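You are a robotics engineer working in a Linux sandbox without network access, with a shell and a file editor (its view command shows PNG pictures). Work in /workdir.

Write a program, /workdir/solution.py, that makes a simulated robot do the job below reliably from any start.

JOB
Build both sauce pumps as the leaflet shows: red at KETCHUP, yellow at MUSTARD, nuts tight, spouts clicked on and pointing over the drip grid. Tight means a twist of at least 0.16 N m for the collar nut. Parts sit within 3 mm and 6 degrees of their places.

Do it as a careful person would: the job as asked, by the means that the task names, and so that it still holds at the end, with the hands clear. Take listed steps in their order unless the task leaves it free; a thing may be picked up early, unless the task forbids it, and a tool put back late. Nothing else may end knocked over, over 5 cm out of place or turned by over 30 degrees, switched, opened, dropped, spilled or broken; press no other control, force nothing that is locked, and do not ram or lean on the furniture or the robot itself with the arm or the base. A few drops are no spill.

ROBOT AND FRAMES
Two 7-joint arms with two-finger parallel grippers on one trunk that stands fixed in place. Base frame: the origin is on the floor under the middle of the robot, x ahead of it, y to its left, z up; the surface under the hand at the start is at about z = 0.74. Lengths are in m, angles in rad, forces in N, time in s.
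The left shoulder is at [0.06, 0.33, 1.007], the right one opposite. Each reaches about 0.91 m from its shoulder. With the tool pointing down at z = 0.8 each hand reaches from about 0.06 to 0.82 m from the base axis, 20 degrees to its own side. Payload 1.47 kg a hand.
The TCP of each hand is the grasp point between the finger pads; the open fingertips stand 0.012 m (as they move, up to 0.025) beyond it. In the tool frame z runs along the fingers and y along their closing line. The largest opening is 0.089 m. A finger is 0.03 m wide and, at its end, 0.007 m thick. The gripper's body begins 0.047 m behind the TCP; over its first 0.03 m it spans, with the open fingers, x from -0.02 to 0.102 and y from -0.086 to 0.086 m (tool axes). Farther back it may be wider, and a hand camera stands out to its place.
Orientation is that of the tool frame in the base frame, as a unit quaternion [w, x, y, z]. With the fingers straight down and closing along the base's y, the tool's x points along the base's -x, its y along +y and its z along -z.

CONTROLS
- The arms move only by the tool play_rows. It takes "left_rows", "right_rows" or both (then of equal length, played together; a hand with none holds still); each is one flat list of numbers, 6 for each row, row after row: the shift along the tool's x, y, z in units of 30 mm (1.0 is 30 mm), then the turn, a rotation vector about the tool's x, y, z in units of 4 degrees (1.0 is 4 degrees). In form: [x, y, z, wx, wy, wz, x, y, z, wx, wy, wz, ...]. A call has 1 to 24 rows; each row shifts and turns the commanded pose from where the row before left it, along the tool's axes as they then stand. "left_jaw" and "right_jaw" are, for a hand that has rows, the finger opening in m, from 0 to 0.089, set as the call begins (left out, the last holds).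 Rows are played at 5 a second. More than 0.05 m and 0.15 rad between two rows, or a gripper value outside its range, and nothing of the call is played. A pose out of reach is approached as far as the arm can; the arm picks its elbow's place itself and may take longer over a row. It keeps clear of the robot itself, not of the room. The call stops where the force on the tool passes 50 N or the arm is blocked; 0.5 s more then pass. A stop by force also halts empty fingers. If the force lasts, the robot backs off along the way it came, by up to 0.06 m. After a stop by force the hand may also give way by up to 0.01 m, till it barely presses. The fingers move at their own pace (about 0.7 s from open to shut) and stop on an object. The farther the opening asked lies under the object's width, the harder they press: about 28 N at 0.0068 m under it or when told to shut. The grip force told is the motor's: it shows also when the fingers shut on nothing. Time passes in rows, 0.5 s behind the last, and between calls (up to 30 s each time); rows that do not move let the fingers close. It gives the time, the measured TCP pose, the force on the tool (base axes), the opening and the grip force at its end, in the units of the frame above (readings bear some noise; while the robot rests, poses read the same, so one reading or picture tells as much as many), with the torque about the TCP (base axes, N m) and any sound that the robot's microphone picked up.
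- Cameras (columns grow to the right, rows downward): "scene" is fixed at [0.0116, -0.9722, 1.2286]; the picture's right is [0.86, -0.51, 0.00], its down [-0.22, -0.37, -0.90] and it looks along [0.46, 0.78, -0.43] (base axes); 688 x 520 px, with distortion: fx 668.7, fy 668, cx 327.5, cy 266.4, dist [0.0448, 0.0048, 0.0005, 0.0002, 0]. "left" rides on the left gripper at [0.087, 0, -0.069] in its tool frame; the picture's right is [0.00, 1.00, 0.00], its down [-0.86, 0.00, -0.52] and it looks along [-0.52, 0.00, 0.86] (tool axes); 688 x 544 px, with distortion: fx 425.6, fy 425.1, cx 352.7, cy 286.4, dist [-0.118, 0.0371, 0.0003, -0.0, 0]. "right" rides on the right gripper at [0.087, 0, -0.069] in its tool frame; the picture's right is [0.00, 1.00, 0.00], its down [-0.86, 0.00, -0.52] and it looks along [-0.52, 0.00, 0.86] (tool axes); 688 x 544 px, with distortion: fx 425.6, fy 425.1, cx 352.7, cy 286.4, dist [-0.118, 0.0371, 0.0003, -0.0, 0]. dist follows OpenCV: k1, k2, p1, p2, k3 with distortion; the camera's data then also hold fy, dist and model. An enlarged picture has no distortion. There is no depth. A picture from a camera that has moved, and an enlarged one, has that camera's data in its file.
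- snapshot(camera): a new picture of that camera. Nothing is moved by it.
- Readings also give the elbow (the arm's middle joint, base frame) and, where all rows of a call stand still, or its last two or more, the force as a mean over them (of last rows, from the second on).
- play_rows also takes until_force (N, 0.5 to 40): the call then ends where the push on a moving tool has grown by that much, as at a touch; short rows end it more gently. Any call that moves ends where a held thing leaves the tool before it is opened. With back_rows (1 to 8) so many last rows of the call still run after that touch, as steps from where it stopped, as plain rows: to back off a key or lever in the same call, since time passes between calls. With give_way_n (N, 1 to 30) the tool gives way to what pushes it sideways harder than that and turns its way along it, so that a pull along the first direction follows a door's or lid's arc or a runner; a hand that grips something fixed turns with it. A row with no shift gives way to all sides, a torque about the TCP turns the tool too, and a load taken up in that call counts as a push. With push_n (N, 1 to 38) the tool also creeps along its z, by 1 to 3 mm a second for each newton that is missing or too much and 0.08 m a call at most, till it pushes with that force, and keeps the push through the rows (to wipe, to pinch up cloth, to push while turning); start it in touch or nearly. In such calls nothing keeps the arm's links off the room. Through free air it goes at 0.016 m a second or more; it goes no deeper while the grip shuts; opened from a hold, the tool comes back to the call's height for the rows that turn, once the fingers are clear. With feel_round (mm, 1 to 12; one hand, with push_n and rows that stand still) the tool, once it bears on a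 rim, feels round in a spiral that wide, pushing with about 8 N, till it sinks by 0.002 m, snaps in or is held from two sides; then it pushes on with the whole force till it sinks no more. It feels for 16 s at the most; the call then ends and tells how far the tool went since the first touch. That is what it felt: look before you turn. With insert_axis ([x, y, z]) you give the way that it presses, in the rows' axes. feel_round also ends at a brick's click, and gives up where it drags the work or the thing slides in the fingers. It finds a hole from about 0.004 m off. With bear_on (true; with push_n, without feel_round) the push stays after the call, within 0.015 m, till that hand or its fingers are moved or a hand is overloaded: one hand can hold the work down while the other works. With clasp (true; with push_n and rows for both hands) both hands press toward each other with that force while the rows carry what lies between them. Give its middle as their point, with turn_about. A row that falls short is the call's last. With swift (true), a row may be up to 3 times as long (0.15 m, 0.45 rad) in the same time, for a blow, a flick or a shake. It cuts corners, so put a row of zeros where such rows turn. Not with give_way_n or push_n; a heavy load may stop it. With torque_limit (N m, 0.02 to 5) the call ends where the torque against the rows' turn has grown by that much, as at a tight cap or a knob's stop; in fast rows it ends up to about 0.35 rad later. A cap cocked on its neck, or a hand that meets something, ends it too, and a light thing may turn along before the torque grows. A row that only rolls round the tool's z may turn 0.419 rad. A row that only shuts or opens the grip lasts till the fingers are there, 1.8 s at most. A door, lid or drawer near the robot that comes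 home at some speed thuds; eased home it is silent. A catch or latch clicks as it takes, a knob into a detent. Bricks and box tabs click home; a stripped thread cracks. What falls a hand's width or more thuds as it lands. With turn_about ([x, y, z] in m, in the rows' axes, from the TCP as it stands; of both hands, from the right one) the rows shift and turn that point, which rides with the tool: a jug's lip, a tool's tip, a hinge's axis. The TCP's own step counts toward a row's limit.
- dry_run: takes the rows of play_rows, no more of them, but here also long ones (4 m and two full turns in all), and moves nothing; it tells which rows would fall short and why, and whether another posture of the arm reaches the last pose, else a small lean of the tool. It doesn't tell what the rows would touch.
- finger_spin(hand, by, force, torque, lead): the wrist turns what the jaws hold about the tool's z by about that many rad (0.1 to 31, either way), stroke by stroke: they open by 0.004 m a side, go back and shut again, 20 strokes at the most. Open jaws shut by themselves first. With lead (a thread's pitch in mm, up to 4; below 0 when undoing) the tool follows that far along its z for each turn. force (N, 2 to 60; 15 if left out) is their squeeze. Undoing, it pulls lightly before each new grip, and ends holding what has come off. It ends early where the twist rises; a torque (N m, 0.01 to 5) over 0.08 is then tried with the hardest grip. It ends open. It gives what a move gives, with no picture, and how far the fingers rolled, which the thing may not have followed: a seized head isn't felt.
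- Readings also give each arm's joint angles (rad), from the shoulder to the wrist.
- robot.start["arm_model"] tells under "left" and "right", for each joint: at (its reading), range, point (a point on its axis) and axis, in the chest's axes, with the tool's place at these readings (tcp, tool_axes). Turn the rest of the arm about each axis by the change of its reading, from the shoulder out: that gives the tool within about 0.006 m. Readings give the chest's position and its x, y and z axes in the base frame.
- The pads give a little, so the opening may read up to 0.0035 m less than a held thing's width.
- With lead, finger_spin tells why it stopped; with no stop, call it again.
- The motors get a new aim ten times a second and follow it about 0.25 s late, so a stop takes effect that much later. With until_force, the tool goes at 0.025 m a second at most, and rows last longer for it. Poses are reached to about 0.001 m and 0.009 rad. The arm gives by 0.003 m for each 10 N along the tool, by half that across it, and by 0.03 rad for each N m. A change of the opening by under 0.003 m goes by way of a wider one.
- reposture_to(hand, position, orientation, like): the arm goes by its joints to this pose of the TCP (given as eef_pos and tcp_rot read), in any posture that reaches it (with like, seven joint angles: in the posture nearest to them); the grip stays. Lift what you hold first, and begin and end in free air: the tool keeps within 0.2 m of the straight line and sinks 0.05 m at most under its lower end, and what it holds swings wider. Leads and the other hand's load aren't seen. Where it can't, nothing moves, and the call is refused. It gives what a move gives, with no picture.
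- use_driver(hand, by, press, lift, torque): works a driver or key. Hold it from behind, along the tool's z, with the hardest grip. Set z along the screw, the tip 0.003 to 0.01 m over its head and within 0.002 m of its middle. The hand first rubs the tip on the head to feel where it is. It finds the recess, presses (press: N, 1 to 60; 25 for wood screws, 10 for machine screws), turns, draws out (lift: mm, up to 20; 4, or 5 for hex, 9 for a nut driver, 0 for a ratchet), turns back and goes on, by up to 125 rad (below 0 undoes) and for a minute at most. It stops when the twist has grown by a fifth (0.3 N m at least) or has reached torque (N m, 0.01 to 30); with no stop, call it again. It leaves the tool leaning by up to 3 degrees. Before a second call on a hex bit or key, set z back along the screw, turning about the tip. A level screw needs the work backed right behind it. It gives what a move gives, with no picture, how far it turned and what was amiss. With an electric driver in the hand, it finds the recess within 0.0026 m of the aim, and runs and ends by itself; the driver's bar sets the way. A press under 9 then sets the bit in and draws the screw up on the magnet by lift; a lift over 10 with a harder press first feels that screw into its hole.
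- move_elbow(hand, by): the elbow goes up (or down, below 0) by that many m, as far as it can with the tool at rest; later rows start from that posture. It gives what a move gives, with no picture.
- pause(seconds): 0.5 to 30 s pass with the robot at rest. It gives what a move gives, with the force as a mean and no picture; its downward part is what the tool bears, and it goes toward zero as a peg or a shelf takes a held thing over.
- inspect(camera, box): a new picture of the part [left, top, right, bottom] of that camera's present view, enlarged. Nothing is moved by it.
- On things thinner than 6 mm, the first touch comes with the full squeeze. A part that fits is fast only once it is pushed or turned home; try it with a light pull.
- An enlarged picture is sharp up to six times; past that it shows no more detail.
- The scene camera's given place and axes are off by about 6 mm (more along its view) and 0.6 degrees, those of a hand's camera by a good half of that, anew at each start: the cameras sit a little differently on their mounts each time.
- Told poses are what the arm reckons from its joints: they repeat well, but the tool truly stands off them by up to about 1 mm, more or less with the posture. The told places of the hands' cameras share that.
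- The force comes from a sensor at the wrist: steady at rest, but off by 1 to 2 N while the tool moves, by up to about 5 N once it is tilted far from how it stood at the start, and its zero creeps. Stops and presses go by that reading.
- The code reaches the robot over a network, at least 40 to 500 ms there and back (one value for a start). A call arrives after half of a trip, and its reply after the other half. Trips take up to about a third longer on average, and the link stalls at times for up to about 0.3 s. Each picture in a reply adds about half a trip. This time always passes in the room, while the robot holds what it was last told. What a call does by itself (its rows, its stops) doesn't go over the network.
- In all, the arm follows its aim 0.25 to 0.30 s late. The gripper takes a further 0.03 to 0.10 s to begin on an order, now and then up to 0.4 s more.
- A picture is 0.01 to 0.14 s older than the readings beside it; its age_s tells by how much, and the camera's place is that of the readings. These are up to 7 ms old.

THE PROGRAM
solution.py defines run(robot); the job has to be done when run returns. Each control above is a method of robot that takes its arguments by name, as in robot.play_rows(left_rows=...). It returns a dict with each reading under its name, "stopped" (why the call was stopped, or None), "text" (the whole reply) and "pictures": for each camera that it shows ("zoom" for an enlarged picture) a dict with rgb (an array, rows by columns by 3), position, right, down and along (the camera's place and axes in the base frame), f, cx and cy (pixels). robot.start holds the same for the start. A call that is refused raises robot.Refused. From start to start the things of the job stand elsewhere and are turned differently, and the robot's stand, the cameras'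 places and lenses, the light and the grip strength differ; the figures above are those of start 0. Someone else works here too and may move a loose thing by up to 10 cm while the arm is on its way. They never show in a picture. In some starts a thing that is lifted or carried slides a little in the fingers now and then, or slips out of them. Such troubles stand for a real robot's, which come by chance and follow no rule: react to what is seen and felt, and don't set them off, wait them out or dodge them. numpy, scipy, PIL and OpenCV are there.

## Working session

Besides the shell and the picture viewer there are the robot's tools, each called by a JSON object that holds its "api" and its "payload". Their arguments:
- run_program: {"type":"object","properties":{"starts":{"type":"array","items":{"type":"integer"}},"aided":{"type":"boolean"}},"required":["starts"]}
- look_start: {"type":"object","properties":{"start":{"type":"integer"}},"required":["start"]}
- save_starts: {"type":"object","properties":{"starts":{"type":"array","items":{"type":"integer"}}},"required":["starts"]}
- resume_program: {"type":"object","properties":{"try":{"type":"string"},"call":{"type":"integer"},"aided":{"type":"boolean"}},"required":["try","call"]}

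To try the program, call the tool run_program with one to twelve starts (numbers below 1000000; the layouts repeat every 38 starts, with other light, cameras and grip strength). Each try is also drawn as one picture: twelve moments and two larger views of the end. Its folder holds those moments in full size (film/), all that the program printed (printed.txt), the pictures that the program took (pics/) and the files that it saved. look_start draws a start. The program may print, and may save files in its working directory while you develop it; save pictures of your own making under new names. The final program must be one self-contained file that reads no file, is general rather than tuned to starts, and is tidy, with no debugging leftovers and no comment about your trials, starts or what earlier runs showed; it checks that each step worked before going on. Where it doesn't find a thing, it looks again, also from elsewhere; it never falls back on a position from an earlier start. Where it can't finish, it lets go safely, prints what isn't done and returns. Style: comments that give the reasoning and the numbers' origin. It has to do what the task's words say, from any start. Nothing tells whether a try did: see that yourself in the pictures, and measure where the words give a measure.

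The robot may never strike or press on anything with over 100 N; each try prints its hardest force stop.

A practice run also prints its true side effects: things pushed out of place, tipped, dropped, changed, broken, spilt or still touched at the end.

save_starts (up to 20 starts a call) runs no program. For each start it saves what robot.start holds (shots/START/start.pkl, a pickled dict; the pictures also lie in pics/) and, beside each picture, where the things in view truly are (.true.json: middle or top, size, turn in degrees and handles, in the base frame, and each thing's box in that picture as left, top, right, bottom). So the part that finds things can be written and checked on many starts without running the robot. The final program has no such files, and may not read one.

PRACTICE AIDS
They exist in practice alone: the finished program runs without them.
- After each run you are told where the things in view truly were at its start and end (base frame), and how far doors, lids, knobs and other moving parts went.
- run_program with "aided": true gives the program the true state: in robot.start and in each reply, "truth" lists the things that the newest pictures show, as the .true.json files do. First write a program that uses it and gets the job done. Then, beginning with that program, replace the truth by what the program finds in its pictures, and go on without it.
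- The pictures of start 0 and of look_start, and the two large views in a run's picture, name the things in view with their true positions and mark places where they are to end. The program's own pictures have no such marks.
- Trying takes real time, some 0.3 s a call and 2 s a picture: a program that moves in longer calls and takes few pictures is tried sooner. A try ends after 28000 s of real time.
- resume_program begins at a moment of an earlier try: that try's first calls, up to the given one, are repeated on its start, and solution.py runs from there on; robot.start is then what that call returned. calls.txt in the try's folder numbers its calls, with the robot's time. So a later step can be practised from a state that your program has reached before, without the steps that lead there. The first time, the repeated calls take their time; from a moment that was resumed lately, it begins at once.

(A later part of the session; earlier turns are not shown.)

{"api": "run_program", "payload": {"starts": [1,3,5,9,11,13,14,17], "aided": true}}

```text
start 1: the program ran to its end; ended at 1064 s after 532 calls; force stops 0; side effects: sauce spring red is still touched; picture: runs/024_start1/film.png
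truly, at the start (base frame, m): sauce pump stand middle [0.608, -0.152, 0.773], turned 173.0 degrees; drip grid middle [0.486, -0.518, 0.753], turned -85.0 degrees; red sauce jar middle [0.725, 0.165, 0.794], turned -90.0 degrees; pump lid middle [0.725, 0.045, 0.755], turned -90.0 degrees; pump cylinder middle [0.52, 0.321, 0.796], turned -3.0 degrees; valve ball middle [0.778, -0.117, 0.748], turned -76.0 degrees; return spring middle [0.802, 0.198, 0.767], turned 136.0 degrees; red-tipped plunger middle [0.63, 0.132, 0.794], turned -90.0 degrees; portion ring middle [0.67, 0.247, 0.747], turned 124.0 degrees; yellow sauce jar middle [0.717, -0.559, 0.794], turned -85.0 degrees; pump lid middle [0.707, -0.44, 0.755], turned -85.0 degrees; pump cylinder middle [0.84, -0.539, 0.796], turned -58.0 degrees; valve ball middle [0.777, -0.299, 0.748], turned -139.0 degrees; return spring middle [0.522, -0.315, 0.767], turned 135.0 degrees; yellow-tipped plunger middle [0.619, -0.534, 0.794], turned -85.0 degrees; portion ring middle [0.741, -0.344, 0.747], turned 159.0 degrees
truly, at the end (base frame, m): sauce pump stand middle [0.608, -0.152, 0.773], turned 173.0 degrees; drip grid middle [0.616, -0.092, 0.757], turned -7.0 degrees; red sauce jar middle [0.665, -0.188, 0.798], turned -143.0 degrees; pump lid middle [0.547, -0.174, 0.852], turned -114.0 degrees; pump cylinder middle [0.547, -0.174, 0.827], turned -39.0 degrees; valve ball middle [0.666, -0.188, 0.783], turned -38.0 degrees; return spring middle [0.271, -0.583, 1.099], turned 51.0 degrees; red-tipped plunger middle [0.63, 0.132, 0.794], turned -90.0 degrees; portion ring middle [0.67, 0.247, 0.747], turned 124.0 degrees; yellow sauce jar middle [0.546, -0.174, 0.798], turned -127.0 degrees; pump lid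 middle [0.666, -0.188, 0.852], turned -65.0 degrees; pump cylinder middle [0.666, -0.188, 0.827], turned -35.0 degrees; valve ball middle [0.547, -0.174, 0.783], turned -142.0 degrees; yellow-tipped plunger middle [0.619, -0.534, 0.794], turned -85.0 degrees; portion ring middle [0.741, -0.344, 0.747], turned 159.0 degrees; collar nut middle [0.603, 0.289, 0.749], turned 22.0 degrees
spring of the yellow pump: the spring does not go in
spring of the yellow pump: the cylinder is not where it was seen
Not done: gave up on the spring of the yellow pump.

start 3: the program ran to its end; ended at 593 s after 344 calls; force stops 0; side effects: none; picture: runs/024_start3/film.png
truly, at the start (base frame, m): sauce pump stand middle [0.62, -0.09, 0.773], turned -90.0 degrees; drip grid middle [0.498, -0.385, 0.753], turned -90.0 degrees; red sauce jar middle [0.716, 0.428, 0.79], turned 87.0 degrees; pump lid middle [0.725, 0.145, 0.755], turned -90.0 degrees; pump cylinder middle [0.717, 0.277, 0.8], turned -20.0 degrees; valve ball middle [0.408, -0.148, 0.748], turned -16.0 degrees; return spring middle [0.479, -0.101, 0.767], turned -10.0 degrees; red-tipped plunger middle [0.63, 0.232, 0.794], turned -90.0 degrees; portion ring middle [0.441, 0.015, 0.747], turned 132.0 degrees; yellow sauce jar middle [0.725, -0.445, 0.794], turned -90.0 degrees; pump lid middle [0.73, -0.317, 0.755], turned 92.0 degrees; pump cylinder middle [0.483, -0.577, 0.796], turned -40.0 degrees; valve ball middle [0.753, 0.008, 0.748], turned 125.0 degrees; return spring middle [0.766, -0.092, 0.767], turned -21.0 degrees; yellow-tipped plunger middle [0.63, -0.412, 0.794], turned -90.0 degrees; portion ring middle [0.765, -0.049, 0.747], turned 89.0 degrees
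truly, at the end (base frame, m): sauce pump stand middle [0.62, -0.09, 0.773], turned -90.0 degrees; drip grid middle [0.561, -0.089, 0.757], turned -90.0 degrees; red sauce jar middle [0.65, -0.029, 0.798], turned 101.0 degrees; pump lid middle [0.651, -0.029, 0.852], turned -105.0 degrees; pump cylinder middle [0.722, 0.273, 0.8], turned -12.0 degrees; valve ball middle [0.408, -0.148, 0.748], turned -16.0 degrees; return spring middle [0.479, -0.101, 0.767], turned -10.0 degrees; red-tipped plunger middle [0.63, 0.232, 0.794], turned -90.0 degrees; portion ring middle [0.441, 0.015, 0.747], turned 132.0 degrees; yellow sauce jar middle [0.651, -0.149, 0.798], turned -32.0 degrees; pump lid middle [0.651, -0.149, 0.852], turned 107.0 degrees; pump cylinder middle [0.483, -0.577, 0.796], turned -40.0 degrees; valve ball middle [0.488, 0.12, 0.752], turned 108.0 degrees; return spring middle [0.491, -0.2, 0.767], turned -21.0 degrees; yellow-tipped plunger middle [0.63, -0.412, 0.794], turned -90.0 degrees; portion ring middle [0.511, 0.18, 0.751], turned 133.0 degrees
cylinder of the red pump: the cylinder slipped out of the fingers
cylinder of the red pump: the left hand was stopped: stopped in row 1 (left hand): the held thing left the tool; the commanded pose is now the measured one
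Not done: gave up on the cylinder of the red pump.

start 5: the program ran to its end; ended at 499 s after 334 calls; force stops 0; side effects: none; picture: runs/024_start5/film.png
truly, at the start (base frame, m): sauce pump stand middle [0.524, -0.137, 0.773], turned 13.0 degrees; drip grid middle [0.411, -0.437, 0.753], turned -88.0 degrees; red sauce jar middle [0.521, 0.337, 0.79], turned 2.0 degrees; pump lid middle [0.602, 0.2, 0.755], turned -81.0 degrees; pump cylinder middle [0.441, 0.213, 0.8], turned 84.0 degrees; valve ball middle [0.636, 0.011, 0.748], turned 64.0 degrees; return spring middle [0.354, 0.238, 0.771], turned -63.0 degrees; red-tipped plunger middle [0.499, 0.176, 0.794], turned -88.0 degrees; portion ring middle [0.348, -0.141, 0.747], turned -36.0 degrees; yellow sauce jar middle [0.64, -0.489, 0.794], turned -88.0 degrees; pump lid middle [0.641, -0.356, 0.755], turned 48.0 degrees; pump cylinder middle [0.505, -0.506, 0.8], turned 3.0 degrees; valve ball middle [0.524, -0.336, 0.752], turned 106.0 degrees; return spring middle [0.339, -0.261, 0.767], turned 9.0 degrees; yellow-tipped plunger middle [0.544, -0.459, 0.794], turned -88.0 degrees; portion ring middle [0.47, -0.643, 0.747], turned 153.0 degrees
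truly, at the end (base frame, m): sauce pump stand middle [0.524, -0.137, 0.773], turned 13.0 degrees; drip grid middle [0.538, -0.194, 0.757], turned 14.0 degrees; red sauce jar middle [0.459, -0.122, 0.798], turned -46.0 degrees; pump lid middle [0.46, -0.122, 0.852], turned -112.0 degrees; pump cylinder middle [0.46, -0.122, 0.827], turned 53.0 degrees; valve ball middle [0.46, -0.122, 0.783], turned -119.0 degrees; return spring middle [0.354, 0.238, 0.771], turned -63.0 degrees; red-tipped plunger middle [0.499, 0.176, 0.794], turned -88.0 degrees; portion ring middle [0.348, -0.141, 0.747], turned -36.0 degrees; yellow sauce jar middle [0.576, -0.095, 0.798], turned -41.0 degrees; pump lid middle [0.576, -0.096, 0.852], turned 78.0 degrees; pump cylinder middle [0.577, -0.096, 0.827], turned 46.0 degrees; valve ball middle [0.524, -0.336, 0.752], turned 106.0 degrees; return spring middle [0.339, -0.261, 0.767], turned 9.0 degrees; yellow-tipped plunger middle [0.544, -0.459, 0.794], turned -88.0 degrees; portion ring middle [0.47, -0.643, 0.747], turned 153.0 degrees
ball of the yellow pump: the left arm refused a move: it found no way there; nothing moved
ball of the yellow pump: the left arm refused a move: it found no way there; nothing moved
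Not done: gave up on the ball of the yellow pump.

start 9: the program ran to its end; ended at 178 s after 115 calls; force stops 0; side effects: none; picture: runs/024_start9/film.png
truly, at the start (base frame, m): sauce pump stand middle [0.457, -0.138, 0.773], turned -152.0 degrees; drip grid middle [0.398, -0.435, 0.753], turned -90.0 degrees; red sauce jar middle [0.61, 0.21, 0.794], turned -91.0 degrees; pump lid middle [0.608, 0.09, 0.755], turned -91.0 degrees; pump cylinder middle [0.515, 0.236, 0.8], turned -91.0 degrees; valve ball middle [0.666, -0.043, 0.748], turned -94.0 degrees; return spring middle [0.359, 0.258, 0.771], turned 36.0 degrees; red-tipped plunger middle [0.514, 0.178, 0.794], turned -91.0 degrees; portion ring middle [0.548, 0.37, 0.747], turned 14.0 degrees; yellow sauce jar middle [0.625, -0.495, 0.794], turned -90.0 degrees; pump lid middle [0.625, -0.375, 0.755], turned -90.0 degrees; pump cylinder middle [0.737, -0.39, 0.796], turned 98.0 degrees; valve ball middle [0.442, -0.587, 0.748], turned -138.0 degrees; return spring middle [0.728, -0.151, 0.767], turned -10.0 degrees; yellow-tipped plunger middle [0.53, -0.462, 0.794], turned -90.0 degrees; portion ring middle [0.72, -0.282, 0.747], turned -97.0 degrees
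truly, at the end (base frame, m): sauce pump stand middle [0.457, -0.138, 0.773], turned -152.0 degrees; drip grid middle [0.405, -0.096, 0.765], turned 28.0 degrees; red sauce jar middle [0.61, 0.21, 0.794], turned -91.0 degrees; pump lid middle [0.608, 0.09, 0.755], turned -91.0 degrees; pump cylinder middle [0.515, 0.236, 0.8], turned -91.0 degrees; valve ball middle [0.666, -0.043, 0.748], turned -94.0 degrees; return spring middle [0.359, 0.258, 0.771], turned 36.0 degrees; red-tipped plunger middle [0.514, 0.178, 0.794], turned -91.0 degrees; yellow sauce jar middle [0.625, -0.495, 0.794], turned -90.0 degrees; pump lid middle [0.625, -0.375, 0.755], turned -90.0 degrees; pump cylinder middle [0.737, -0.39, 0.796], turned 98.0 degrees; valve ball middle [0.442, -0.587, 0.748], turned -138.0 degrees; return spring middle [0.728, -0.151, 0.767], turned -10.0 degrees; yellow-tipped plunger middle [0.53, -0.462, 0.794], turned -90.0 degrees; portion ring middle [0.72, -0.282, 0.747], turned -97.0 degrees; red spout middle [0.415, 0.106, 0.759], turned 42.0 degrees
grid of the red pump: the grid slipped out of the fingers
grid of the red pump: no grid was found
Not done: gave up on the grid of the red pump.

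start 11: the program ran to its end; ended at 160 s after 97 calls; force stops 0; side effects: none; picture: runs/024_start11/film.png
truly, at the start (base frame, m): sauce pump stand middle [0.589, -0.201, 0.773], turned -88.0 degrees; drip grid middle [0.448, -0.485, 0.753], turned -90.0 degrees; red sauce jar middle [0.696, 0.149, 0.794], turned -92.0 degrees; pump lid middle [0.692, 0.029, 0.755], turned -92.0 degrees; pump cylinder middle [0.634, 0.273, 0.796], turned -101.0 degrees; valve ball middle [0.429, -0.113, 0.748], turned -28.0 degrees; return spring middle [0.72, -0.086, 0.767], turned 100.0 degrees; red-tipped plunger middle [0.6, 0.119, 0.794], turned -92.0 degrees; portion ring middle [0.441, -0.165, 0.747], turned 141.0 degrees; yellow sauce jar middle [0.675, -0.545, 0.794], turned -90.0 degrees; pump lid middle [0.675, -0.425, 0.755], turned -90.0 degrees; pump cylinder middle [0.455, -0.674, 0.796], turned -57.0 degrees; valve ball middle [0.528, -0.561, 0.752], turned -133.0 degrees; return spring middle [0.393, -0.305, 0.767], turned 66.0 degrees; yellow-tipped plunger middle [0.58, -0.512, 0.794], turned -90.0 degrees; portion ring middle [0.538, -0.66, 0.747], turned -150.0 degrees
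truly, at the end (base frame, m): sauce pump stand middle [0.589, -0.201, 0.773], turned -88.0 degrees; drip grid middle [0.448, -0.485, 0.753], turned -90.0 degrees; red sauce jar middle [0.696, 0.149, 0.794], turned -92.0 degrees; pump lid middle [0.692, 0.029, 0.755], turned -92.0 degrees; pump cylinder middle [0.634, 0.273, 0.796], turned -101.0 degrees; valve ball middle [0.429, -0.113, 0.748], turned -28.0 degrees; return spring middle [0.72, -0.086, 0.767], turned 100.0 degrees; red-tipped plunger middle [0.6, 0.119, 0.794], turned -92.0 degrees; portion ring middle [0.441, -0.165, 0.747], turned 141.0 degrees; yellow sauce jar middle [0.675, -0.545, 0.794], turned -90.0 degrees; pump lid middle [0.675, -0.425, 0.755], turned -90.0 degrees; pump cylinder middle [0.455, -0.674, 0.796], turned -57.0 degrees; valve ball middle [0.528, -0.561, 0.752], turned -133.0 degrees; return spring middle [0.393, -0.305, 0.767], turned 66.0 degrees; yellow-tipped plunger middle [0.58, -0.512, 0.794], turned -90.0 degrees; portion ring middle [0.538, -0.66, 0.747], turned -150.0 degrees
grid of the red pump: the fingers met something at the grid
grid of the red pump: the fingers met something at the grid
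Not done: gave up on the grid of the red pump.

start 13: the program ran to its end; ended at 1076 s after 614 calls; force stops 0; side effects: none; picture: runs/024_start13/film.png
truly, at the start (base frame, m): sauce pump stand middle [0.554, -0.096, 0.773], turned -86.0 degrees; drip grid middle [0.448, -0.385, 0.753], turned -90.0 degrees; red sauce jar middle [0.657, 0.252, 0.794], turned -87.0 degrees; pump lid middle [0.663, 0.121, 0.755], turned -120.0 degrees; pump cylinder middle [0.42, 0.124, 0.8], turned 4.0 degrees; valve ball middle [0.742, -0.002, 0.748], turned 29.0 degrees; return spring middle [0.505, 0.262, 0.771], turned -61.0 degrees; red-tipped plunger middle [0.564, 0.214, 0.794], turned -87.0 degrees; portion ring middle [0.421, -0.027, 0.747], turned -39.0 degrees; yellow sauce jar middle [0.675, -0.445, 0.794], turned -90.0 degrees; pump lid middle [0.675, -0.325, 0.755], turned -90.0 degrees; pump cylinder middle [0.822, -0.349, 0.796], turned -28.0 degrees; valve ball middle [0.733, -0.212, 0.748], turned -109.0 degrees; return spring middle [0.694, -0.058, 0.767], turned 91.0 degrees; yellow-tipped plunger middle [0.58, -0.412, 0.794], turned -90.0 degrees; portion ring middle [0.632, -0.571, 0.747], turned 33.0 degrees
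truly, at the end (base frame, m): sauce pump stand middle [0.554, -0.096, 0.773], turned -86.0 degrees; drip grid middle [0.495, -0.102, 0.757], turned -85.0 degrees; red sauce jar middle [0.58, -0.035, 0.798], turned -119.0 degrees; pump lid middle [0.58, -0.035, 0.852], turned -152.0 degrees; pump cylinder middle [0.58, -0.036, 0.827], turned 67.0 degrees; valve ball middle [0.586, -0.154, 0.783], turned 158.0 degrees; return spring middle [0.579, -0.035, 0.804], turned -30.0 degrees; red-tipped plunger middle [0.58, -0.035, 0.882], turned -40.0 degrees; portion ring middle [0.421, -0.027, 0.747], turned -39.0 degrees; yellow sauce jar middle [0.587, -0.154, 0.798], turned -52.0 degrees; pump lid middle [0.586, -0.154, 0.852], turned -68.0 degrees; pump cylinder middle [0.586, -0.154, 0.827], turned -8.0 degrees; return spring middle [0.586, -0.154, 0.804], turned 83.0 degrees; yellow-tipped plunger middle [0.586, -0.153, 0.882], turned -56.0 degrees; portion ring middle [0.632, -0.571, 0.747], turned 33.0 degrees; collar nut middle [0.58, -0.036, 0.879], turned 85.0 degrees
tight nut of the red pump: the right hand was stopped: stopped in row 2 (right hand): the held thing left the tool; the commanded pose is now the measured one
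tight nut of the red pump: the right hand was stopped: stopped in row 2 (right hand): the held thing left the tool; the commanded pose is now the measured one
Not done: gave up on the tight nut of the red pump.

start 14: the program crashed; ended at 427 s after 171 calls; force stops 0; side effects: none; picture: runs/024_start14/film.png
truly, at the start (base frame, m): sauce pump stand middle [0.599, -0.048, 0.773], turned -87.0 degrees; drip grid middle [0.448, -0.335, 0.753], turned -90.0 degrees; red sauce jar middle [0.658, 0.342, 0.794], turned -91.0 degrees; pump lid middle [0.656, 0.222, 0.755], turned -91.0 degrees; pump cylinder middle [0.504, 0.277, 0.8], turned -80.0 degrees; valve ball middle [0.733, 0.182, 0.748], turned -146.0 degrees; return spring middle [0.668, 0.109, 0.767], turned 88.0 degrees; red-tipped plunger middle [0.562, 0.311, 0.794], turned -91.0 degrees; portion ring middle [0.783, 0.172, 0.747], turned 79.0 degrees; yellow sauce jar middle [0.675, -0.395, 0.794], turned -90.0 degrees; pump lid middle [0.675, -0.275, 0.755], turned -90.0 degrees; pump cylinder middle [0.58, -0.42, 0.8], turned -90.0 degrees; valve ball middle [0.426, -0.061, 0.748], turned -97.0 degrees; return spring middle [0.581, -0.48, 0.767], turned -46.0 degrees; yellow-tipped plunger middle [0.58, -0.362, 0.794], turned -90.0 degrees; portion ring middle [0.564, -0.293, 0.751], turned -11.0 degrees
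truly, at the end (base frame, m): sauce pump stand middle [0.599, -0.048, 0.773], turned -87.0 degrees; drip grid middle [0.538, -0.074, 0.765], turned -87.0 degrees; red sauce jar middle [0.658, 0.342, 0.794], turned -91.0 degrees; pump lid middle [0.656, 0.222, 0.755], turned -91.0 degrees; pump cylinder middle [0.504, 0.277, 0.8], turned -80.0 degrees; valve ball middle [0.733, 0.182, 0.748], turned -146.0 degrees; return spring middle [0.668, 0.109, 0.767], turned 88.0 degrees; red-tipped plunger middle [0.562, 0.311, 0.794], turned -91.0 degrees; portion ring middle [0.783, 0.172, 0.747], turned 79.0 degrees; yellow sauce jar middle [0.675, -0.395, 0.794], turned -90.0 degrees; pump lid middle [0.675, -0.275, 0.755], turned -90.0 degrees; pump cylinder middle [0.58, -0.42, 0.8], turned -90.0 degrees; valve ball middle [0.426, -0.061, 0.748], turned -97.0 degrees; return spring middle [0.581, -0.48, 0.767], turned -46.0 degrees; yellow-tipped plunger middle [0.58, -0.362, 0.794], turned -90.0 degrees; portion ring middle [0.564, -0.293, 0.751], turned -11.0 degrees
grid of the red pump: the grid does not go in
grid of the red pump: the grid slipped out of the fingers
Not done: gave up on the grid of the red pump.
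Traceback (most recent call last):
  File "solution.py", line 1745, in run
    job.park(hand)
    ~~~~~~~~^^^^^^
  File "solution.py", line 1164, in park
    self.travel(hand, Pose([0.27, 0.58 * side, 1.13], aim(0.9 * side)))
    ~~~~~~~~~~~^^^^^^^^^^^^^^^^^^^^^^^^^^^^^^^^^^^^^^^^^^^^^^^^^^^^^^^^
  File "solution.py", line 1190, in travel
    hand.move(start)
    ~~~~~~~~~^^^^^^^
  File "solution.py", line 944, in move
    self.follow([self.drawn_in(p) for p in between(self.pose, pose)], jaw)
    ~~~~~~~~~~~^^^^^^^^^^^^^^^^^^^^^^^^^^^^^^^^^^^^^^^^^^^^^^^^^^^^^^^^^^^
  File "solution.py", line 938, in follow
    self.call('play_rows', **{f'{self.side}_rows': np.ravel(rows[first:first + 24]).tolist()}, **options)
    ~~~~~~~~~^^^^^^^^^^^^^^^^^^^^^^^^^^^^^^^^^^^^^^^^^^^^^^^^^^^^^^^^^^^^^^^^^^^^^^^^^^^^^^^^^^^^^^^^^^^^
  File "solution.py", line 864, in call
    raise Setback(f'the {self.thing} slipped out of the fingers')
<run_path>.Setback: the grid slipped out of the fingers

start 17: the program ran to its end; ended at 866 s after 610 calls; force stops 0; side effects: none; picture: runs/024_start17/film.png
truly, at the start (base frame, m): sauce pump stand middle [0.68, -0.133, 0.773], turned 0.0 degrees; drip grid middle [0.485, -0.417, 0.753], turned -91.0 degrees; red sauce jar middle [0.717, 0.172, 0.794], turned -94.0 degrees; pump lid middle [0.71, 0.052, 0.755], turned -94.0 degrees; pump cylinder middle [0.611, 0.306, 0.796], turned -1.0 degrees; valve ball middle [0.476, 0.172, 0.752], turned -76.0 degrees; return spring middle [0.507, 0.087, 0.771], turned 177.0 degrees; red-tipped plunger middle [0.62, 0.144, 0.794], turned -94.0 degrees; portion ring middle [0.904, 0.21, 0.747], turned 52.0 degrees; yellow sauce jar middle [0.634, -0.665, 0.79], turned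 13.0 degrees; pump lid middle [0.721, -0.352, 0.755], turned 44.0 degrees; pump cylinder middle [0.748, -0.486, 0.8], turned 176.0 degrees; valve ball middle [0.484, -0.221, 0.748], turned 30.0 degrees; return spring middle [0.462, -0.096, 0.767], turned 17.0 degrees; yellow-tipped plunger middle [0.616, -0.447, 0.794], turned -91.0 degrees; portion ring middle [0.462, -0.169, 0.747], turned 13.0 degrees
truly, at the end (base frame, m): sauce pump stand middle [0.68, -0.133, 0.773], turned 0.0 degrees; drip grid middle [0.678, -0.191, 0.757], turned 0.0 degrees; red sauce jar middle [0.619, -0.103, 0.798], turned -174.0 degrees; pump lid middle [0.74, -0.106, 0.852], turned -108.0 degrees; pump cylinder middle [0.618, -0.103, 0.827], turned 136.0 degrees; return spring middle [0.618, -0.103, 0.804], turned -21.0 degrees; red-tipped plunger middle [0.618, -0.103, 0.882], turned 59.0 degrees; portion ring middle [0.904, 0.21, 0.747], turned 52.0 degrees; yellow sauce jar middle [0.74, -0.104, 0.798], turned 28.0 degrees; pump lid middle [0.618, -0.103, 0.852], turned 67.0 degrees; pump cylinder middle [0.74, -0.106, 0.827], turned -154.0 degrees; yellow-tipped plunger middle [0.741, -0.106, 0.882], turned -62.0 degrees; portion ring middle [0.462, -0.169, 0.747], turned 13.0 degrees; collar nut middle [0.566, 0.158, 0.753], turned -1.0 degrees; red spout middle [0.474, 0.036, 0.759], turned -102.0 degrees; collar nut middle [0.618, -0.103, 0.879], turned 166.0 degrees
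tight nut of the red pump: the right hand was stopped: stopped in row 2 (right hand): the held thing left the tool; the commanded pose is now the measured one
tight nut of the red pump: the right hand was stopped: stopped in row 3 (right hand): the held thing left the tool; the commanded pose is now the measured one
Not done: gave up on the tight nut of the red pump.
```

```bash
cd /workdir; for s in 1 3 5 9 11 13 14 17; do echo "== $s: $(grep STEP runs/024_start$s/log.txt | tail -1)"; grep -h "SETBACK\|LENIENT\|REFUSED\|RELAY\|calibrated\|Error" runs/024_start$s/log.txt | cut -c1-170; done
```

```text
== 1: STEP spring yellow c415 cpu 53 wall 763
calibrated right [719.8 -557.9 744.0 y0.0 t0.0] [ 3.13 -1.61 -6.02  0.64 -1.48 -4.17] 0.99
calibrated left [726.8 164.7 744.0 y0.0 t0.0] [ 2.73 -3.51  7.45 -0.3  -0.91 -4.91] 1.0
RELAY red jar [725.4 165.9 744.0 y-0.0 t0.0] -> [530.0 160.0 744.0 y0.0 t0.0] left [0.0 45.0 103.1 y0.0 t0.0] 0.18
SETBACK the spring does not go in
SETBACK the cylinder is not where it was seen
== 3: STEP cylinder red c328 cpu 65 wall 630
calibrated right [725.4 -446.3 744.0 y0.0 t0.0] [-2.72 -2.3   2.73 -2.79  3.36  4.44] 0.99
calibrated left [712.6 427.2 740.0 y0.0 t0.0] [ 0.61 -1.42 -6.38 -2.4  -4.16 -8.88] 0.98
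RELAY ball [753.8 10.3 740.0 y1.3 t0.0] -> [490.0 120.0 744.0 y0.0 t0.0] left [4.0 0.0 30.7 y0.0 t17.2] 1.83
RELAY spring [766.1 -91.8 740.0 y-0.0 t0.0] -> [490.0 -200.0 740.0 y0.0 t0.0] right [3.0 0.0 63.7 y0.0 t17.2] 1.43
RELAY ring [764.6 -48.9 740.0 y-0.0 t0.0] -> [510.0 180.0 744.0 y0.0 t0.0] right [3.0 0.0 30.7 y0.0 t17.2] 1.82
SETBACK the cylinder slipped out of the fingers
SETBACK the left hand was stopped: stopped in row 1 (left hand): the held thing left the tool; the commanded pose is now the measured one
== 5: STEP ball yellow c331 cpu 56 wall 562
calibrated right [641.4 -487.8 744.0 y0.0 t0.0] [ 1.04  0.92 -2.04 -4.94  3.18 -0.21] 0.99
calibrated left [514.4 342.3 740.0 y0.0 t0.0] [ 0.97  1.57 -5.74  0.36  1.47 -3.23] 0.98
REFUSED reposture_to it found no way there; nothing moved
SETBACK the left arm refused a move: it found no way there; nothing moved
REFUSED reposture_to it found no way there; nothing moved
SETBACK the left arm refused a move: it found no way there; nothing moved
== 9: STEP grid red c78 cpu 33 wall 171
calibrated right [625.4 -494.0 744.0 y0.0 t0.0] [ 1.37 -0.57  3.3   1.54  2.49  8.64] 1.0
calibrated left [610.2 210.8 744.0 y0.0 t0.0] [-0.81 -1.32  0.45 -1.25  2.45  1.06] 0.99
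SETBACK the grid slipped out of the fingers
SETBACK no grid was found
== 11: STEP grid red c78 cpu 32 wall 180
calibrated right [671.1 -547.0 744.0 y0.0 t0.0] [-3.46  0.2   5.94  1.25 -0.24  1.35] 0.99
calibrated left [700.0 148.5 744.0 y0.0 t0.0] [ 1.08  1.15 -2.74 -2.4   1.57  0.58] 1.0
SETBACK the fingers met something at the grid
  LENIENT [-1.1506  0.4742  1.    ]
SETBACK the fingers met something at the grid
== 13: STEP tight nut red c524 cpu 66 wall 929
calibrated right [674.5 -447.3 744.0 y0.0 t0.0] [-1.85 -1.72 -1.04 -1.15 -2.59  0.69] 0.99
calibrated left [660.1 253.5 744.0 y0.0 t0.0] [-0.35 -0.34  0.51 -5.75  7.81 -3.61] 1.0
SETBACK the right hand was stopped: stopped in row 2 (right hand): the held thing left the tool; the commanded pose is now the measured one
SETBACK the right hand was stopped: stopped in row 2 (right hand): the held thing left the tool; the commanded pose is now the measured one
== 14: STEP grid red c78 cpu 24 wall 177
calibrated right [669.9 -395.7 744.0 y0.0 t0.0] [-0.62  0.33 -0.05  3.84 -3.42  4.24] 1.0
calibrated left [656.6 344.2 744.0 y0.0 t0.0] [-1.44 -1.68  1.41 -3.95  3.53  4.42] 0.99
SETBACK the grid does not go in
SETBACK the grid slipped out of the fingers
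== 17: STEP tight nut red c517 cpu 56 wall 739
calibrated right [636.7 -665.4 740.0 y0.0 t0.0] [-0.75 -0.48  9.49  1.21 -1.56  0.69] 0.98
calibrated left [718.9 173.2 744.0 y0.0 t0.0] [ 0.02  0.58  0.34 -1.98 -3.22  7.49] 1.0
SETBACK the right hand was stopped: stopped in row 2 (right hand): the held thing left the tool; the commanded pose is now the measured one
SETBACK the right hand was stopped: stopped in row 3 (right hand): the held thing left the tool; the commanded pose is now the measured one
```

```bash
cd /workdir; for s in 9 11; do echo "== $s"; sed -n '/STEP grid/,$p' runs/024_start$s/log.txt | cut -c1-250 | head -26; done; echo == 14;  sed -n '/STEP grid/,$p' runs/024_start14/log.txt | cut -c1-250 | head -42
```

```text
== 9
STEP grid red c78 cpu 33 wall 171
ROUTE grid [396.8 -447.2 744.0 y90.2 t0.0] right [0.0 0.0 33.9 y90.0 t0.0] cost 0.34 opening 0.035
    c79 137.4 l repo  [270.3 579.5 1129.4 y51.6 t0.1] w88.8 f [ 0.  -0.2  0.3] mz0.01 q3=-0.0 q7=0.0
    c80 139.3 r repo  [396.8 -446.6 830.0 y0.0 t0.2] w88.8 f [ 0.  -0.1  0.1] mz0.01 q3=0.0 q7=-0.3
  measure grid c82 share 0.73 dark [397.6 -447.8 744.0 y90.2 t0.0] moved [ 0.8 -0.6 -0. ] TRUTH [ 0.4 12.8  1. ] y-90 t0
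    c84 143.2 r play rows=2 jaw=0.035 [397.4 -448.2 794.4 y0.6 t0.3] w34.4 f [ 0.1 -0.3  0. ] mz0.01 q3=0.0 q7=-0.3
    c85 144.2 r play rows=2 [397.8 -447.2 794.8 y0.0 t0.2] w34.4 f [-0.2 -0.2  0.3] mz0.01 q3=0.0 q7=-0.3
    c86 145.8 r play rows=5 force=4.0 [397.8 -447.4 778.1 y0.0 t0.2] w34.4 f [ 0.  -0.1  0.2] mz0.01 q3=0.0 q7=-0.3
    c87 146.8 r play rows=2 [397.3 -448.2 778.3 y0.0 t0.4] w34.4 f [ 0.  -0.3  0.3] mz0.01 q3=0.0 q7=-0.3
    c88 148.4 r play rows=4 jaw=0.0 [397.3 -448.2 778.3 y0.0 t0.4] w32.0 f [0.  0.1 0.5] mz0.04 q3=0.0 q7=-0.3
  held grid c90 share 0.54/0.59 foot [ 0.1 -0.6  0.1] grip [ 0.1 -0.7  0.1] turn [-0.4 -0.1 -0.2] fit TRUTH [ 0.3 12.8  1.1] y-90 t0 dead TRUTH [ 0.4 13.4  1. ] y-90 t0
    c92 151.9 r play rows=2 [397.1 -448.2 812.8 y0.0 t0.4] w32.0 f [ 0.1 -0.1 -0.7] mz0.00 q3=0.0 q7=-0.3
    c93 153.2 r play rows=3 [397.5 -448.7 887.9 y0.0 t0.5] w32.0 f [ 0.  -0.1 -0.8] mz0.01 q3=0.0 q7=-0.3
    c94 155.4 r repo  [449.2 -123.6 924.8 y118.2 t0.3] w32.0 f [ 0.1 -0.2 -0.6] mz0.00 q3=0.1 q7=-1.6
  measure stand c96 share 0.71 any [456.3 -137.2 740.0 y-151.9 t0.0] moved [ 0.1 -0.3  0. ] TRUTH [ 0.7 -0.8  0.2] y-152 t0
  held grid c99 share 0.72/0.79 foot [0.3 0.2 0.1] grip [0.2 0.2 0.1] turn [-0.1  0.1 -0.2] fit TRUTH [-12.4  -6.7   0.8] y28 t1 dead TRUTH [-12.3  -6.4   0.7] y28 t1
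    c101 161.9 r play rows=4 [427.9 -84.9 850.7 y118.2 t0.6] w0.0 f [-0.1  0.1  0.3] mz0.01 q3=0.2 q7=-1.5 stopped in row 4 (right hand): the held thing left the tool; the commanded pose is now the measured one
SETBACK the grid slipped out of the fingers
    c102 162.9 r play rows=2 [427.8 -85.6 881.3 y118.2 t0.6] w0.0 f [ 0.1 -0.1  0.3] mz0.00 q3=0.2 q7=-1.5
    c103 165.4 r repo  [417.9 -13.4 936.0 y41.6 t31.0] w0.0 f [0.  0.2 0.3] mz0.03 q3=0.0 q7=-0.0
    c106 168.2 r play rows=5 [301.5 -92.9 935.2 y44.4 t31.4] w0.0 f [ 0.  -0.1  0.5] mz0.03 q3=0.0 q7=-0.0
    c109 171.1 r play rows=5 [371.8 -198.8 935.3 y23.1 t31.3] w0.0 f [-0.4  0.1  0.4] mz0.02 q3=-0.0 q7=0.0
    c112 173.9 r play rows=5 [491.0 -122.1 936.1 y25.7 t31.1] w0.0 f [-0.2 -0.1  0.6] mz0.04 q3=-0.0 q7=0.0
   grid 0.00/0.24 0.00/0.21
SETBACK no grid was found
    c115 177.8 r repo  [269.7 -580.3 1130.1 y-51.6 t0.0] w0.0 f [-0.3 -0.2  0.1] mz0.00 q3=-0.0 q7=0.0
== 11
STEP grid red c78 cpu 32 wall 180
ROUTE grid [449.0 -485.5 744.0 y90.2 t0.0] right [0.0 0.0 33.9 y90.0 t0.0] cost 0.22 opening 0.035
    c79 137.8 l repo  [268.6 579.7 1129.5 y51.4 t0.0] w88.8 f [-0.1  0.2  0.1] mz0.00 q3=-0.0 q7=0.0
    c80 139.9 r repo  [449.4 -485.4 830.2 y0.5 t0.2] w88.8 f [-0.3 -0.6 -0.3] mz0.01 q3=0.1 q7=-0.4
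  measure grid c82 share 0.47 dark [449.2 -485.5 744.0 y89.8 t0.0] moved [ 0.2  0.1 -0. ] TRUTH [-1.2  0.5  1. ] y-90 t0
    c84 143.4 r play rows=2 jaw=0.035 [448.7 -485.9 794.3 y-0.2 t0.1] w34.7 f [-0.1  0.   0.4] mz0.01 q3=0.1 q7=-0.4
    c85 144.5 r play rows=2 [449.7 -485.1 795.5 y-0.2 t0.0] w34.7 f [-0.3 -0.5  0.3] mz0.00 q3=0.1 q7=-0.4
    c86 146.3 r play rows=5 force=4.0 [449.7 -485.4 778.1 y-0.2 t0.1] w34.7 f [0.3 0.1 0.6] mz0.01 q3=-0.0 q7=-0.4 stopped in row 5 (right hand): the force on the tool changed by as much as was asked; the commanded pose now l
    c87 147.4 r play rows=2 [449.3 -485.2 794.9 y-0.2 t0.0] w34.7 f [ 0.  -0.3  0.1] mz0.00 q3=-0.0 q7=-0.4
SETBACK the fingers met something at the grid
ROUTE grid [449.2 -485.5 744.0 y89.8 t0.0] right [0.0 0.0 33.9 y90.0 t0.0] cost 0.22 opening 0.035
    c88 148.7 r play rows=3 [428.4 -485.8 830.1 y-0.2 t0.0] w34.7 f [-0.4 -0.2  0. ] mz0.01 q3=-0.0 q7=-0.4
  measure grid c90 share 0.44 dark [450.1 -485.5 744.0 y90.0 t0.0] moved [ 0.9 -0.1 -0. ] TRUTH [-2.1  0.5  1. ] y-90 t0
  LENIENT [-1.1506  0.4742  1.    ]
    c92 153.1 r play rows=2 jaw=0.035 [447.9 -484.3 794.4 y-0.2 t0.0] w34.7 f [ 0.  -0.3  0.2] mz0.01 q3=-0.0 q7=-0.4
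    c93 154.1 r play rows=2 [446.6 -484.2 795.5 y-0.2 t0.0] w34.7 f [ 0.  -0.2  0.4] mz0.01 q3=-0.0 q7=-0.4
    c94 155.9 r play rows=5 force=4.0 [446.7 -484.4 778.0 y-0.2 t0.0] w34.7 f [ 0.1 -0.2  0.4] mz0.01 q3=-0.0 q7=-0.4 stopped in row 5 (right hand): the force on the tool changed by as much as was asked; the commanded pose now l
    c95 157.0 r play rows=2 [447.3 -483.9 794.6 y-0.2 t0.0] w34.7 f [-0.1  0.   0.4] mz0.01 q3=-0.0 q7=-0.4
SETBACK the fingers met something at the grid
    c96 158.1 r play rows=2 [447.0 -484.2 820.3 y-0.2 t0.0] w34.7 f [ 0.4  0.  -0.3] mz0.00 q3=-0.0 q7=-0.4
    c97 160.1 r repo  [269.4 -580.7 1129.9 y-51.6 t0.1] w34.7 f [ 0.  -0.2 -0.2] mz0.01 q3=0.0 q7=0.0
END [[], []] cpu 33
== 14
STEP grid red c78 cpu 24 wall 177
ROUTE grid [446.4 -320.0 744.0 y90.2 t0.0] right [0.0 0.0 33.9 y90.0 t0.0] cost 0.21 opening 0.035
    c79 157.0 l repo  [270.1 580.2 1129.8 y51.4 t0.3] w88.8 f [ 0.1 -0.3 -0.3] mz0.01 q3=-0.0 q7=0.0
    c80 159.2 r repo  [446.3 -319.2 829.6 y-0.1 t0.3] w88.8 f [ 0.2  0.  -0.2] mz0.00 q3=0.1 q7=0.0
  measure grid c82 share 0.66 dark [447.9 -320.4 744.0 y90.1 t0.0] moved [ 1.4 -0.3 -0. ] TRUTH [  0.1 -14.6   1. ] y-90 t0
    c84 164.0 r play rows=2 jaw=0.035 [448.0 -320.4 795.3 y-0.1 t0.1] w34.4 f [0.1 0.2 0.1] mz0.00 q3=0.0 q7=0.0
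    c85 165.9 r play rows=5 force=4.0 [447.7 -320.4 778.0 y-0.1 t0.0] w34.4 f [0.2 0.  0. ] mz0.00 q3=0.0 q7=0.0
    c86 167.9 r play rows=4 jaw=0.0 [447.6 -320.4 778.1 y-0.1 t0.0] w32.0 f [0.4 0.4 0. ] mz-0.02 q3=0.0 q7=0.0
  held grid c88 share 0.59/0.65 foot [-0.3 -0.   0.1] grip [-0.2  0.   0.1] turn [ 0.2 -0.4  0.3] fit TRUTH [  0.4 -14.6   1.1] y-90 t0 dead TRUTH [  0.1 -14.6   1. ] y-90 t0
    c90 172.8 r play rows=2 [447.5 -320.1 812.6 y-0.1 t0.0] w32.0 f [ 0.1  0.3 -1.1] mz0.00 q3=0.0 q7=0.0
    c91 174.2 r play rows=2 [447.3 -320.2 838.1 y-0.1 t0.0] w32.0 f [ 0.2  0.4 -1. ] mz-0.01 q3=0.0 q7=0.0
    c92 176.8 r repo  [493.7 -54.0 855.4 y2.7 t0.2] w32.0 f [ 0.   0.2 -0.8] mz-0.01 q3=0.0 q7=0.5
  measure stand c94 share 0.89 any [598.0 -47.9 740.0 y-87.2 t0.0] moved [ 0.6 -0.2  0. ] TRUTH [ 1.  -0.1  0.2] y-87 t0
  held grid c97 share 0.82/0.82 foot [0.  0.  0.4] grip [-0.   0.1  0.4] turn [ 0.1  0.  -0.1] fit TRUTH [  1.  -14.    1.1] y-87 t0 dead TRUTH [  1.  -14.1   0.7] y-87 t0
    c99 186.1 r play rows=3 [537.4 -48.9 849.3 y2.9 t0.2] w32.0 f [-0.1  0.1 -0.9] mz0.01 q3=0.0 q7=0.5
    c100 187.4 r play rows=2 [538.2 -52.1 850.6 y2.3 t0.5] w32.0 f [ 0.1  0.5 -1. ] mz0.00 q3=0.0 q7=0.5
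  above [538.2 -52.0 816.5 y-87.5 t0.5] TRUTH [  0.8 -14.    0.5] y-88 t0
    c101 191.2 r play rows=15 force=4.0 [538.5 -51.1 790.1 y2.3 t0.5] w32.0 f [-0.1  0.3 -1. ] mz0.00 q3=0.0 q7=0.5 stopped in row 14 (right hand): the force on the tool changed by as much as was asked; the commanded pose now 
    c102 201.9 r play rows=2 n=6 round=3 [539.0 -46.5 784.9 y1.0 t2.6] w32.4 f [ 0.5  0.3 -0.4] mz0.21 q3=-0.0 q7=0.6 the right tool went since the first touch: [0.0002, 0.004, -0.0029] stopped in row 2 (right hand): it sank and bears again, or is he
  depth left 2.8
    c103 203.3 r play rows=2 force=4.0 [539.0 -46.4 784.8 y1.3 t2.6] w32.0 f [ 0.5  0.3 -0.5] mz0.05 q3=-0.0 q7=0.6 stopped in row 2 (right hand): the force on the tool changed by as much as was asked; the commanded pose now l
    c104 220.9 r play rows=2 n=6 round=3 [539.1 -50.3 784.4 y3.9 t2.9] w32.0 f [-0.8 -3.8  6.3] mz-0.39 q3=-0.0 q7=0.5 the right tool went since the first touch: [-0.0002, -0.0037, -0.0001]
  depth left 2.3
    c105 222.2 r play rows=2 force=4.0 [539.0 -50.1 784.4 y3.8 t2.9] w32.0 f [-0.2  0.8  0.7] mz-0.06 q3=-0.0 q7=0.5 stopped in row 2 (right hand): the force on the tool changed by as much as was asked; the commanded pose now l
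    c106 234.6 r play rows=2 n=6 round=3 [538.5 -58.7 785.6 y2.0 t2.9] w32.0 f [7.7 0.  0.1] mz0.63 q3=-0.0 q7=0.5 the right tool went since the first touch: [-0.0006, -0.0085, 0.0009]
  depth left 3.5
    c107 236.1 r play rows=3 [534.5 -49.5 847.5 y1.5 t0.8] w32.0 f [-0.1 -0.1 -1.3] mz-0.01 q3=0.0 q7=0.5
    c108 237.8 r play rows=3 [493.2 -52.7 855.0 y2.8 t0.3] w32.0 f [-0.1  0.2 -1.1] mz0.00 q3=0.0 q7=0.5
  measure stand c110 share 0.81 any [597.9 -48.1 740.0 y-87.2 t0.0] moved [-0.1 -0.1  0. ] TRUTH [1.1 0.1 0.2] y-87 t0
  held grid c113 share 0.75/0.82 foot [ 0.3 -0.1 -1. ] grip [ 0.4 -0.1 -1. ] turn [-0.  -0.2 -0.1] fit TRUTH [  0.9 -14.3   1.2] y-87 t0 dead TRUTH [  1.2 -14.1   2.2] y-87 t0
    c115 246.3 r play rows=3 [537.9 -50.9 849.3 y2.7 t0.3] w32.0 f [ 0.   0.2 -1.1] mz-0.01 q3=0.0 q7=0.5
    c116 247.6 r play rows=2 [538.6 -50.6 850.9 y2.6 t0.3] w32.0 f [-0.1  0.2 -1.2] mz0.01 q3=0.0 q7=0.5
  above [539.0 -50.7 816.8 y-87.2 t0.3] TRUTH [  1.  -14.3   2.2] y-87 t0
    c117 251.6 r play rows=16 force=4.0 [538.7 -50.3 788.6 y2.7 t0.3] w32.0 f [-0.2  0.2 -1.1] mz-0.01 q3=0.0 q7=0.5 stopped in row 15 (right hand): the force on the tool changed by as much as was asked; the commanded pose now 
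    c118 269.1 r play rows=2 n=6 round=3 [537.9 -49.5 786.6 y2.9 t1.2] w32.0 f [-2.2  0.   6.1] mz-0.19 q3=0.0 q7=0.5 the right tool went since the first touch: [-0.0014, 0.0004, -0.0008]
  depth left 4.5
    c119 270.6 r play rows=3 force=4.0 [538.3 -49.3 785.5 y2.6 t1.6] w32.0 f [-0.3  0.4  0.5] mz-0.04 q3=0.0 q7=0.5 stopped in row 3 (right hand): the force on the tool changed by as much as was asked; the commanded pose now l
    c120 288.1 r play rows=2 n=6 round=3 [540.3 -48.6 784.6 y2.1 t2.4] w32.0 f [-7.4 -0.1  4.9] mz0.32 q3=0.0 q7=0.6 the right tool went since the first touch: [0.0016, 0.0004, 0.0]
  depth left 2.5
    c121 289.4 r play rows=2 force=4.0 [540.8 -48.8 784.6 y2.4 t2.4] w32.0 f [-0.4  0.6 -1.3] mz0.03 q3=0.0 q7=0.5 stopped in row 2 (right hand): the force on the tool changed by as much as was asked; the commanded pose now l
    c122 307.0 r play rows=2 n=6 round=3 [539.3 -52.6 784.5 y1.7 t3.2] w32.0 f [-4.4 -2.7  5.7] mz0.24 q3=-0.0 q7=0.6 the right tool went since the first touch: [-0.0012, -0.0038, -0.0001]
  depth left 2.4
```

```bash
cd /workdir; sed -n '/STEP cylinder red/,$p' runs/024_start3/log.txt | cut -c1-250 | head -26; echo; tail -12 runs/024_start14/log.txt | cut -c1-250; grep -h "held .* share" runs/024_start*/log.txt | awk '{print}' | grep -v "foot \[ *-\?[01]\.[0-9]* \+-\?[01]\.[0-9]* \+-\?[01]\.[0-9]* *\]" | cut -c1-200
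```

```text
STEP cylinder red c328 cpu 65 wall 630
ROUTE cylinder [717.2 277.4 744.0 y0.0 t0.0] left [3.1 0.0 127.8 y0.0 t17.2] cost 0.79 opening 0.044
    c329 571.6 r repo  [269.2 -580.2 1130.0 y-51.4 t0.1] w58.4 f [-0.1  0.2  1.2] mz-0.01 q3=-0.0 q7=0.0
    c330 574.5 l repo  [696.1 278.6 921.8 y-0.1 t17.0] w58.0 f [ 0.4  0.1 -0.1] mz0.01 q3=0.0 q7=0.1
  measure cylinder c332 share 0.88 pale [716.7 277.1 744.0 y0.0 t0.0] moved [-0.6 -0.3  0. ] TRUTH [ 0.3 -0.1  0.3] y-20 t0
    c334 579.5 l play rows=2 jaw=0.044 [720.0 276.2 893.0 y-0.1 t17.4] w43.9 f [ 0.5 -0.1  0. ] mz0.02 q3=0.0 q7=0.1
    c335 580.7 l play rows=2 [720.3 277.5 891.7 y0.5 t17.4] w43.9 f [ 0.5  0.3 -0.3] mz-0.01 q3=0.0 q7=0.1
    c336 582.5 l play rows=5 force=4.0 [720.5 277.2 871.6 y0.5 t17.4] w43.9 f [0.6 0.3 0. ] mz0.01 q3=0.0 q7=0.1
    c337 583.6 l play rows=2 [719.5 277.3 873.0 y-0.1 t16.9] w43.9 f [ 0.5  0.2 -0.1] mz0.01 q3=0.0 q7=0.1
    c338 585.4 l play rows=4 jaw=0.0 [719.6 277.2 872.9 y-0.1 t17.0] w31.6 f [0.7 0.  2. ] mz0.01 q3=0.0 q7=0.1
  held cylinder c340 share 0.88/0.84 foot [ 0.8 -0.  -0.5] grip [ 0.7  0.1 -0.5] turn [0.1 0.  0. ] fit TRUTH [-0.1 -0.2 -0.4] y-20 t0 dead TRUTH [ 0.4 -0.2  0.3] y-20 t0
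    c342 590.0 l play rows=2 [719.4 277.5 907.9 y-0.1 t17.0] w0.0 f [ 0.6  0.3 -0.3] mz0.00 q3=0.0 q7=0.1
SETBACK the cylinder slipped out of the fingers
    c343 591.0 l play rows=2 [719.3 277.5 907.9 y-0.1 t17.0] w0.0 f [0.3 0.1 0.8] mz0.01 q3=0.0 q7=0.1 stopped in row 1 (left hand): the held thing left the tool; the commanded pose is now the measured one
SETBACK the left hand was stopped: stopped in row 1 (left hand): the held thing left the tool; the commanded pose is now the measured one
    c344 593.1 l repo  [269.5 580.4 1130.0 y51.5 t0.2] w0.0 f [ 0.4  0.  -0.4] mz0.01 q3=-0.0 q7=0.0
END [['grid', 'jar', 'lid'], ['jar', 'lid']] cpu 69

    c156 405.9 r play rows=4 jaw=0.0 [450.4 61.1 774.3 y0.6 t0.4] w32.0 f [-0.3  0.2 -0.2] mz0.00 q3=0.1 q7=0.8
  held grid c158 share 0.58/0.69 foot [ 0.6 -0.   0.5] grip [ 0.5 -0.1  0.5] turn [-0.3  0.3 -0.2] fit TRUTH [ -0.8 -14.1   1.5] y-90 t0 dead TRUTH [ -0.2 -14.    1. ] y-90 t0
    c160 410.9 r play rows=2 [450.2 61.3 809.0 y0.5 t0.4] w32.0 f [-0.1  0.1 -1.5] mz-0.01 q3=0.1 q7=0.8
    c161 412.9 r play rows=5 [494.1 -52.9 854.9 y2.5 t0.4] w32.0 f [-0.1  0.4 -1.5] mz-0.01 q3=0.1 q7=0.5
  measure stand c163 share 0.89 any [598.1 -48.2 740.0 y-87.2 t0.0] moved [ 0.2 -0.6  0. ] TRUTH [0.9 0.2 0.2] y-87 t0
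  held grid c166 share 0.79/0.79 foot [-0.3 -0.  -0. ] grip [-0.3 -0.  -0. ] turn [0.  0.1 0.1] fit TRUTH [  0.9 -14.2   1.5] y-88 t1 dead TRUTH [  0.6 -14.2   1.5] y-88 t1
    c168 421.4 r play rows=3 [538.6 -50.4 851.1 y3.0 t0.6] w32.0 f [-0.1  0.3 -1.5] mz0.00 q3=0.0 q7=0.5
    c169 422.7 r play rows=2 [539.0 -50.7 850.3 y3.0 t0.6] w32.0 f [ 0.   0.2 -1.4] mz0.00 q3=0.0 q7=0.5
  above [538.9 -50.8 816.0 y-87.1 t0.2] TRUTH [  0.2 -14.2   1. ] y-87 t0
    c170 424.9 r play rows=15 force=4.0 [539.9 -51.3 824.8 y3.0 t0.6] w0.0 f [-0.1  0.6 -0.7] mz-0.02 q3=0.0 q7=0.5 stopped in row 7 (right hand): the held thing left the tool; the commanded pose is now the measured one
SETBACK the grid slipped out of the fingers
    c171 426.5 r play rows=3 [539.4 -51.4 875.3 y3.0 t0.7] w0.0 f [-0.1  0.3 -0.4] mz-0.01 q3=0.1 q7=0.5
  held spring c456 share 0.75/0.92 foot [-17.1  -0.2   8.8] grip [-12.4  -0.2  11.7] turn [ 0.1 -6.9 -0. ] fit TRUTH [ 4.3 -7.1 15.5] y99 t9 dead TRUTH [-1.9  1.3  1.9] y99 t9
  held spring c403 share 0.73/0.88 foot [-8.   0.   6.7] grip [-6.7  0.1  7.4] turn [ 0.1 -1.8 -0. ] fit TRUTH [ 3.4  1.6 10.2] y16 t0 dead TRUTH [-0.8 -0.8  1.5] y16 t0
  held yellow plunger c469 share 0.47/0.44 foot [ 0.8 -0.3 -2.1] grip [ 2.  -0.5 -1.6] turn [-0.2 -0.9  0. ] fit TRUTH [-2.1 -0.3 -2.2] y-91 t0 dead TRUTH [-1.2 -0.1 -0. ] y-91 t0
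  held red jar c206 share 0.53/0.96 foot [ 0.5 -0.5  5.8] grip [-0.1 -0.   5.5] turn [0.3 0.4 0. ] fit TRUTH [-0.9  0.4  0.1] y102 t0 dead TRUTH [-1.   0.7 -5.6] y102 t0
  held yellow jar c254 share 0.23/0.91 foot [-1.8 -0.1  2.3] grip [-0.7  0.   2.4] turn [ 0.1 -0.8 -0. ] fit TRUTH [ 0.5 -1.4 -0.3] y-32 t1 dead TRUTH [-0.6 -1.7 -2.7] y-32 t1
  held ball c312 share 0.30/0.50 foot [-4.  0. 12.] grip [-4.  0. 12.] turn [ 0.  0. -0.] fit TRUTH [ 0.6  6.1 11.2] y64 t1 dead TRUTH [0.2 0.3 0. ] y64 t1
  held ball c321 share 0.48/0.89 foot [-8.5  0.3 11.1] grip [-8.5  0.3 11.1] turn [-0.  0. -0.] fit TRUTH [ 7.7 -8.1  9.7] y-69 t1 dead TRUTH [ 0.5 -0.9 -0. ] y-69 t1
```

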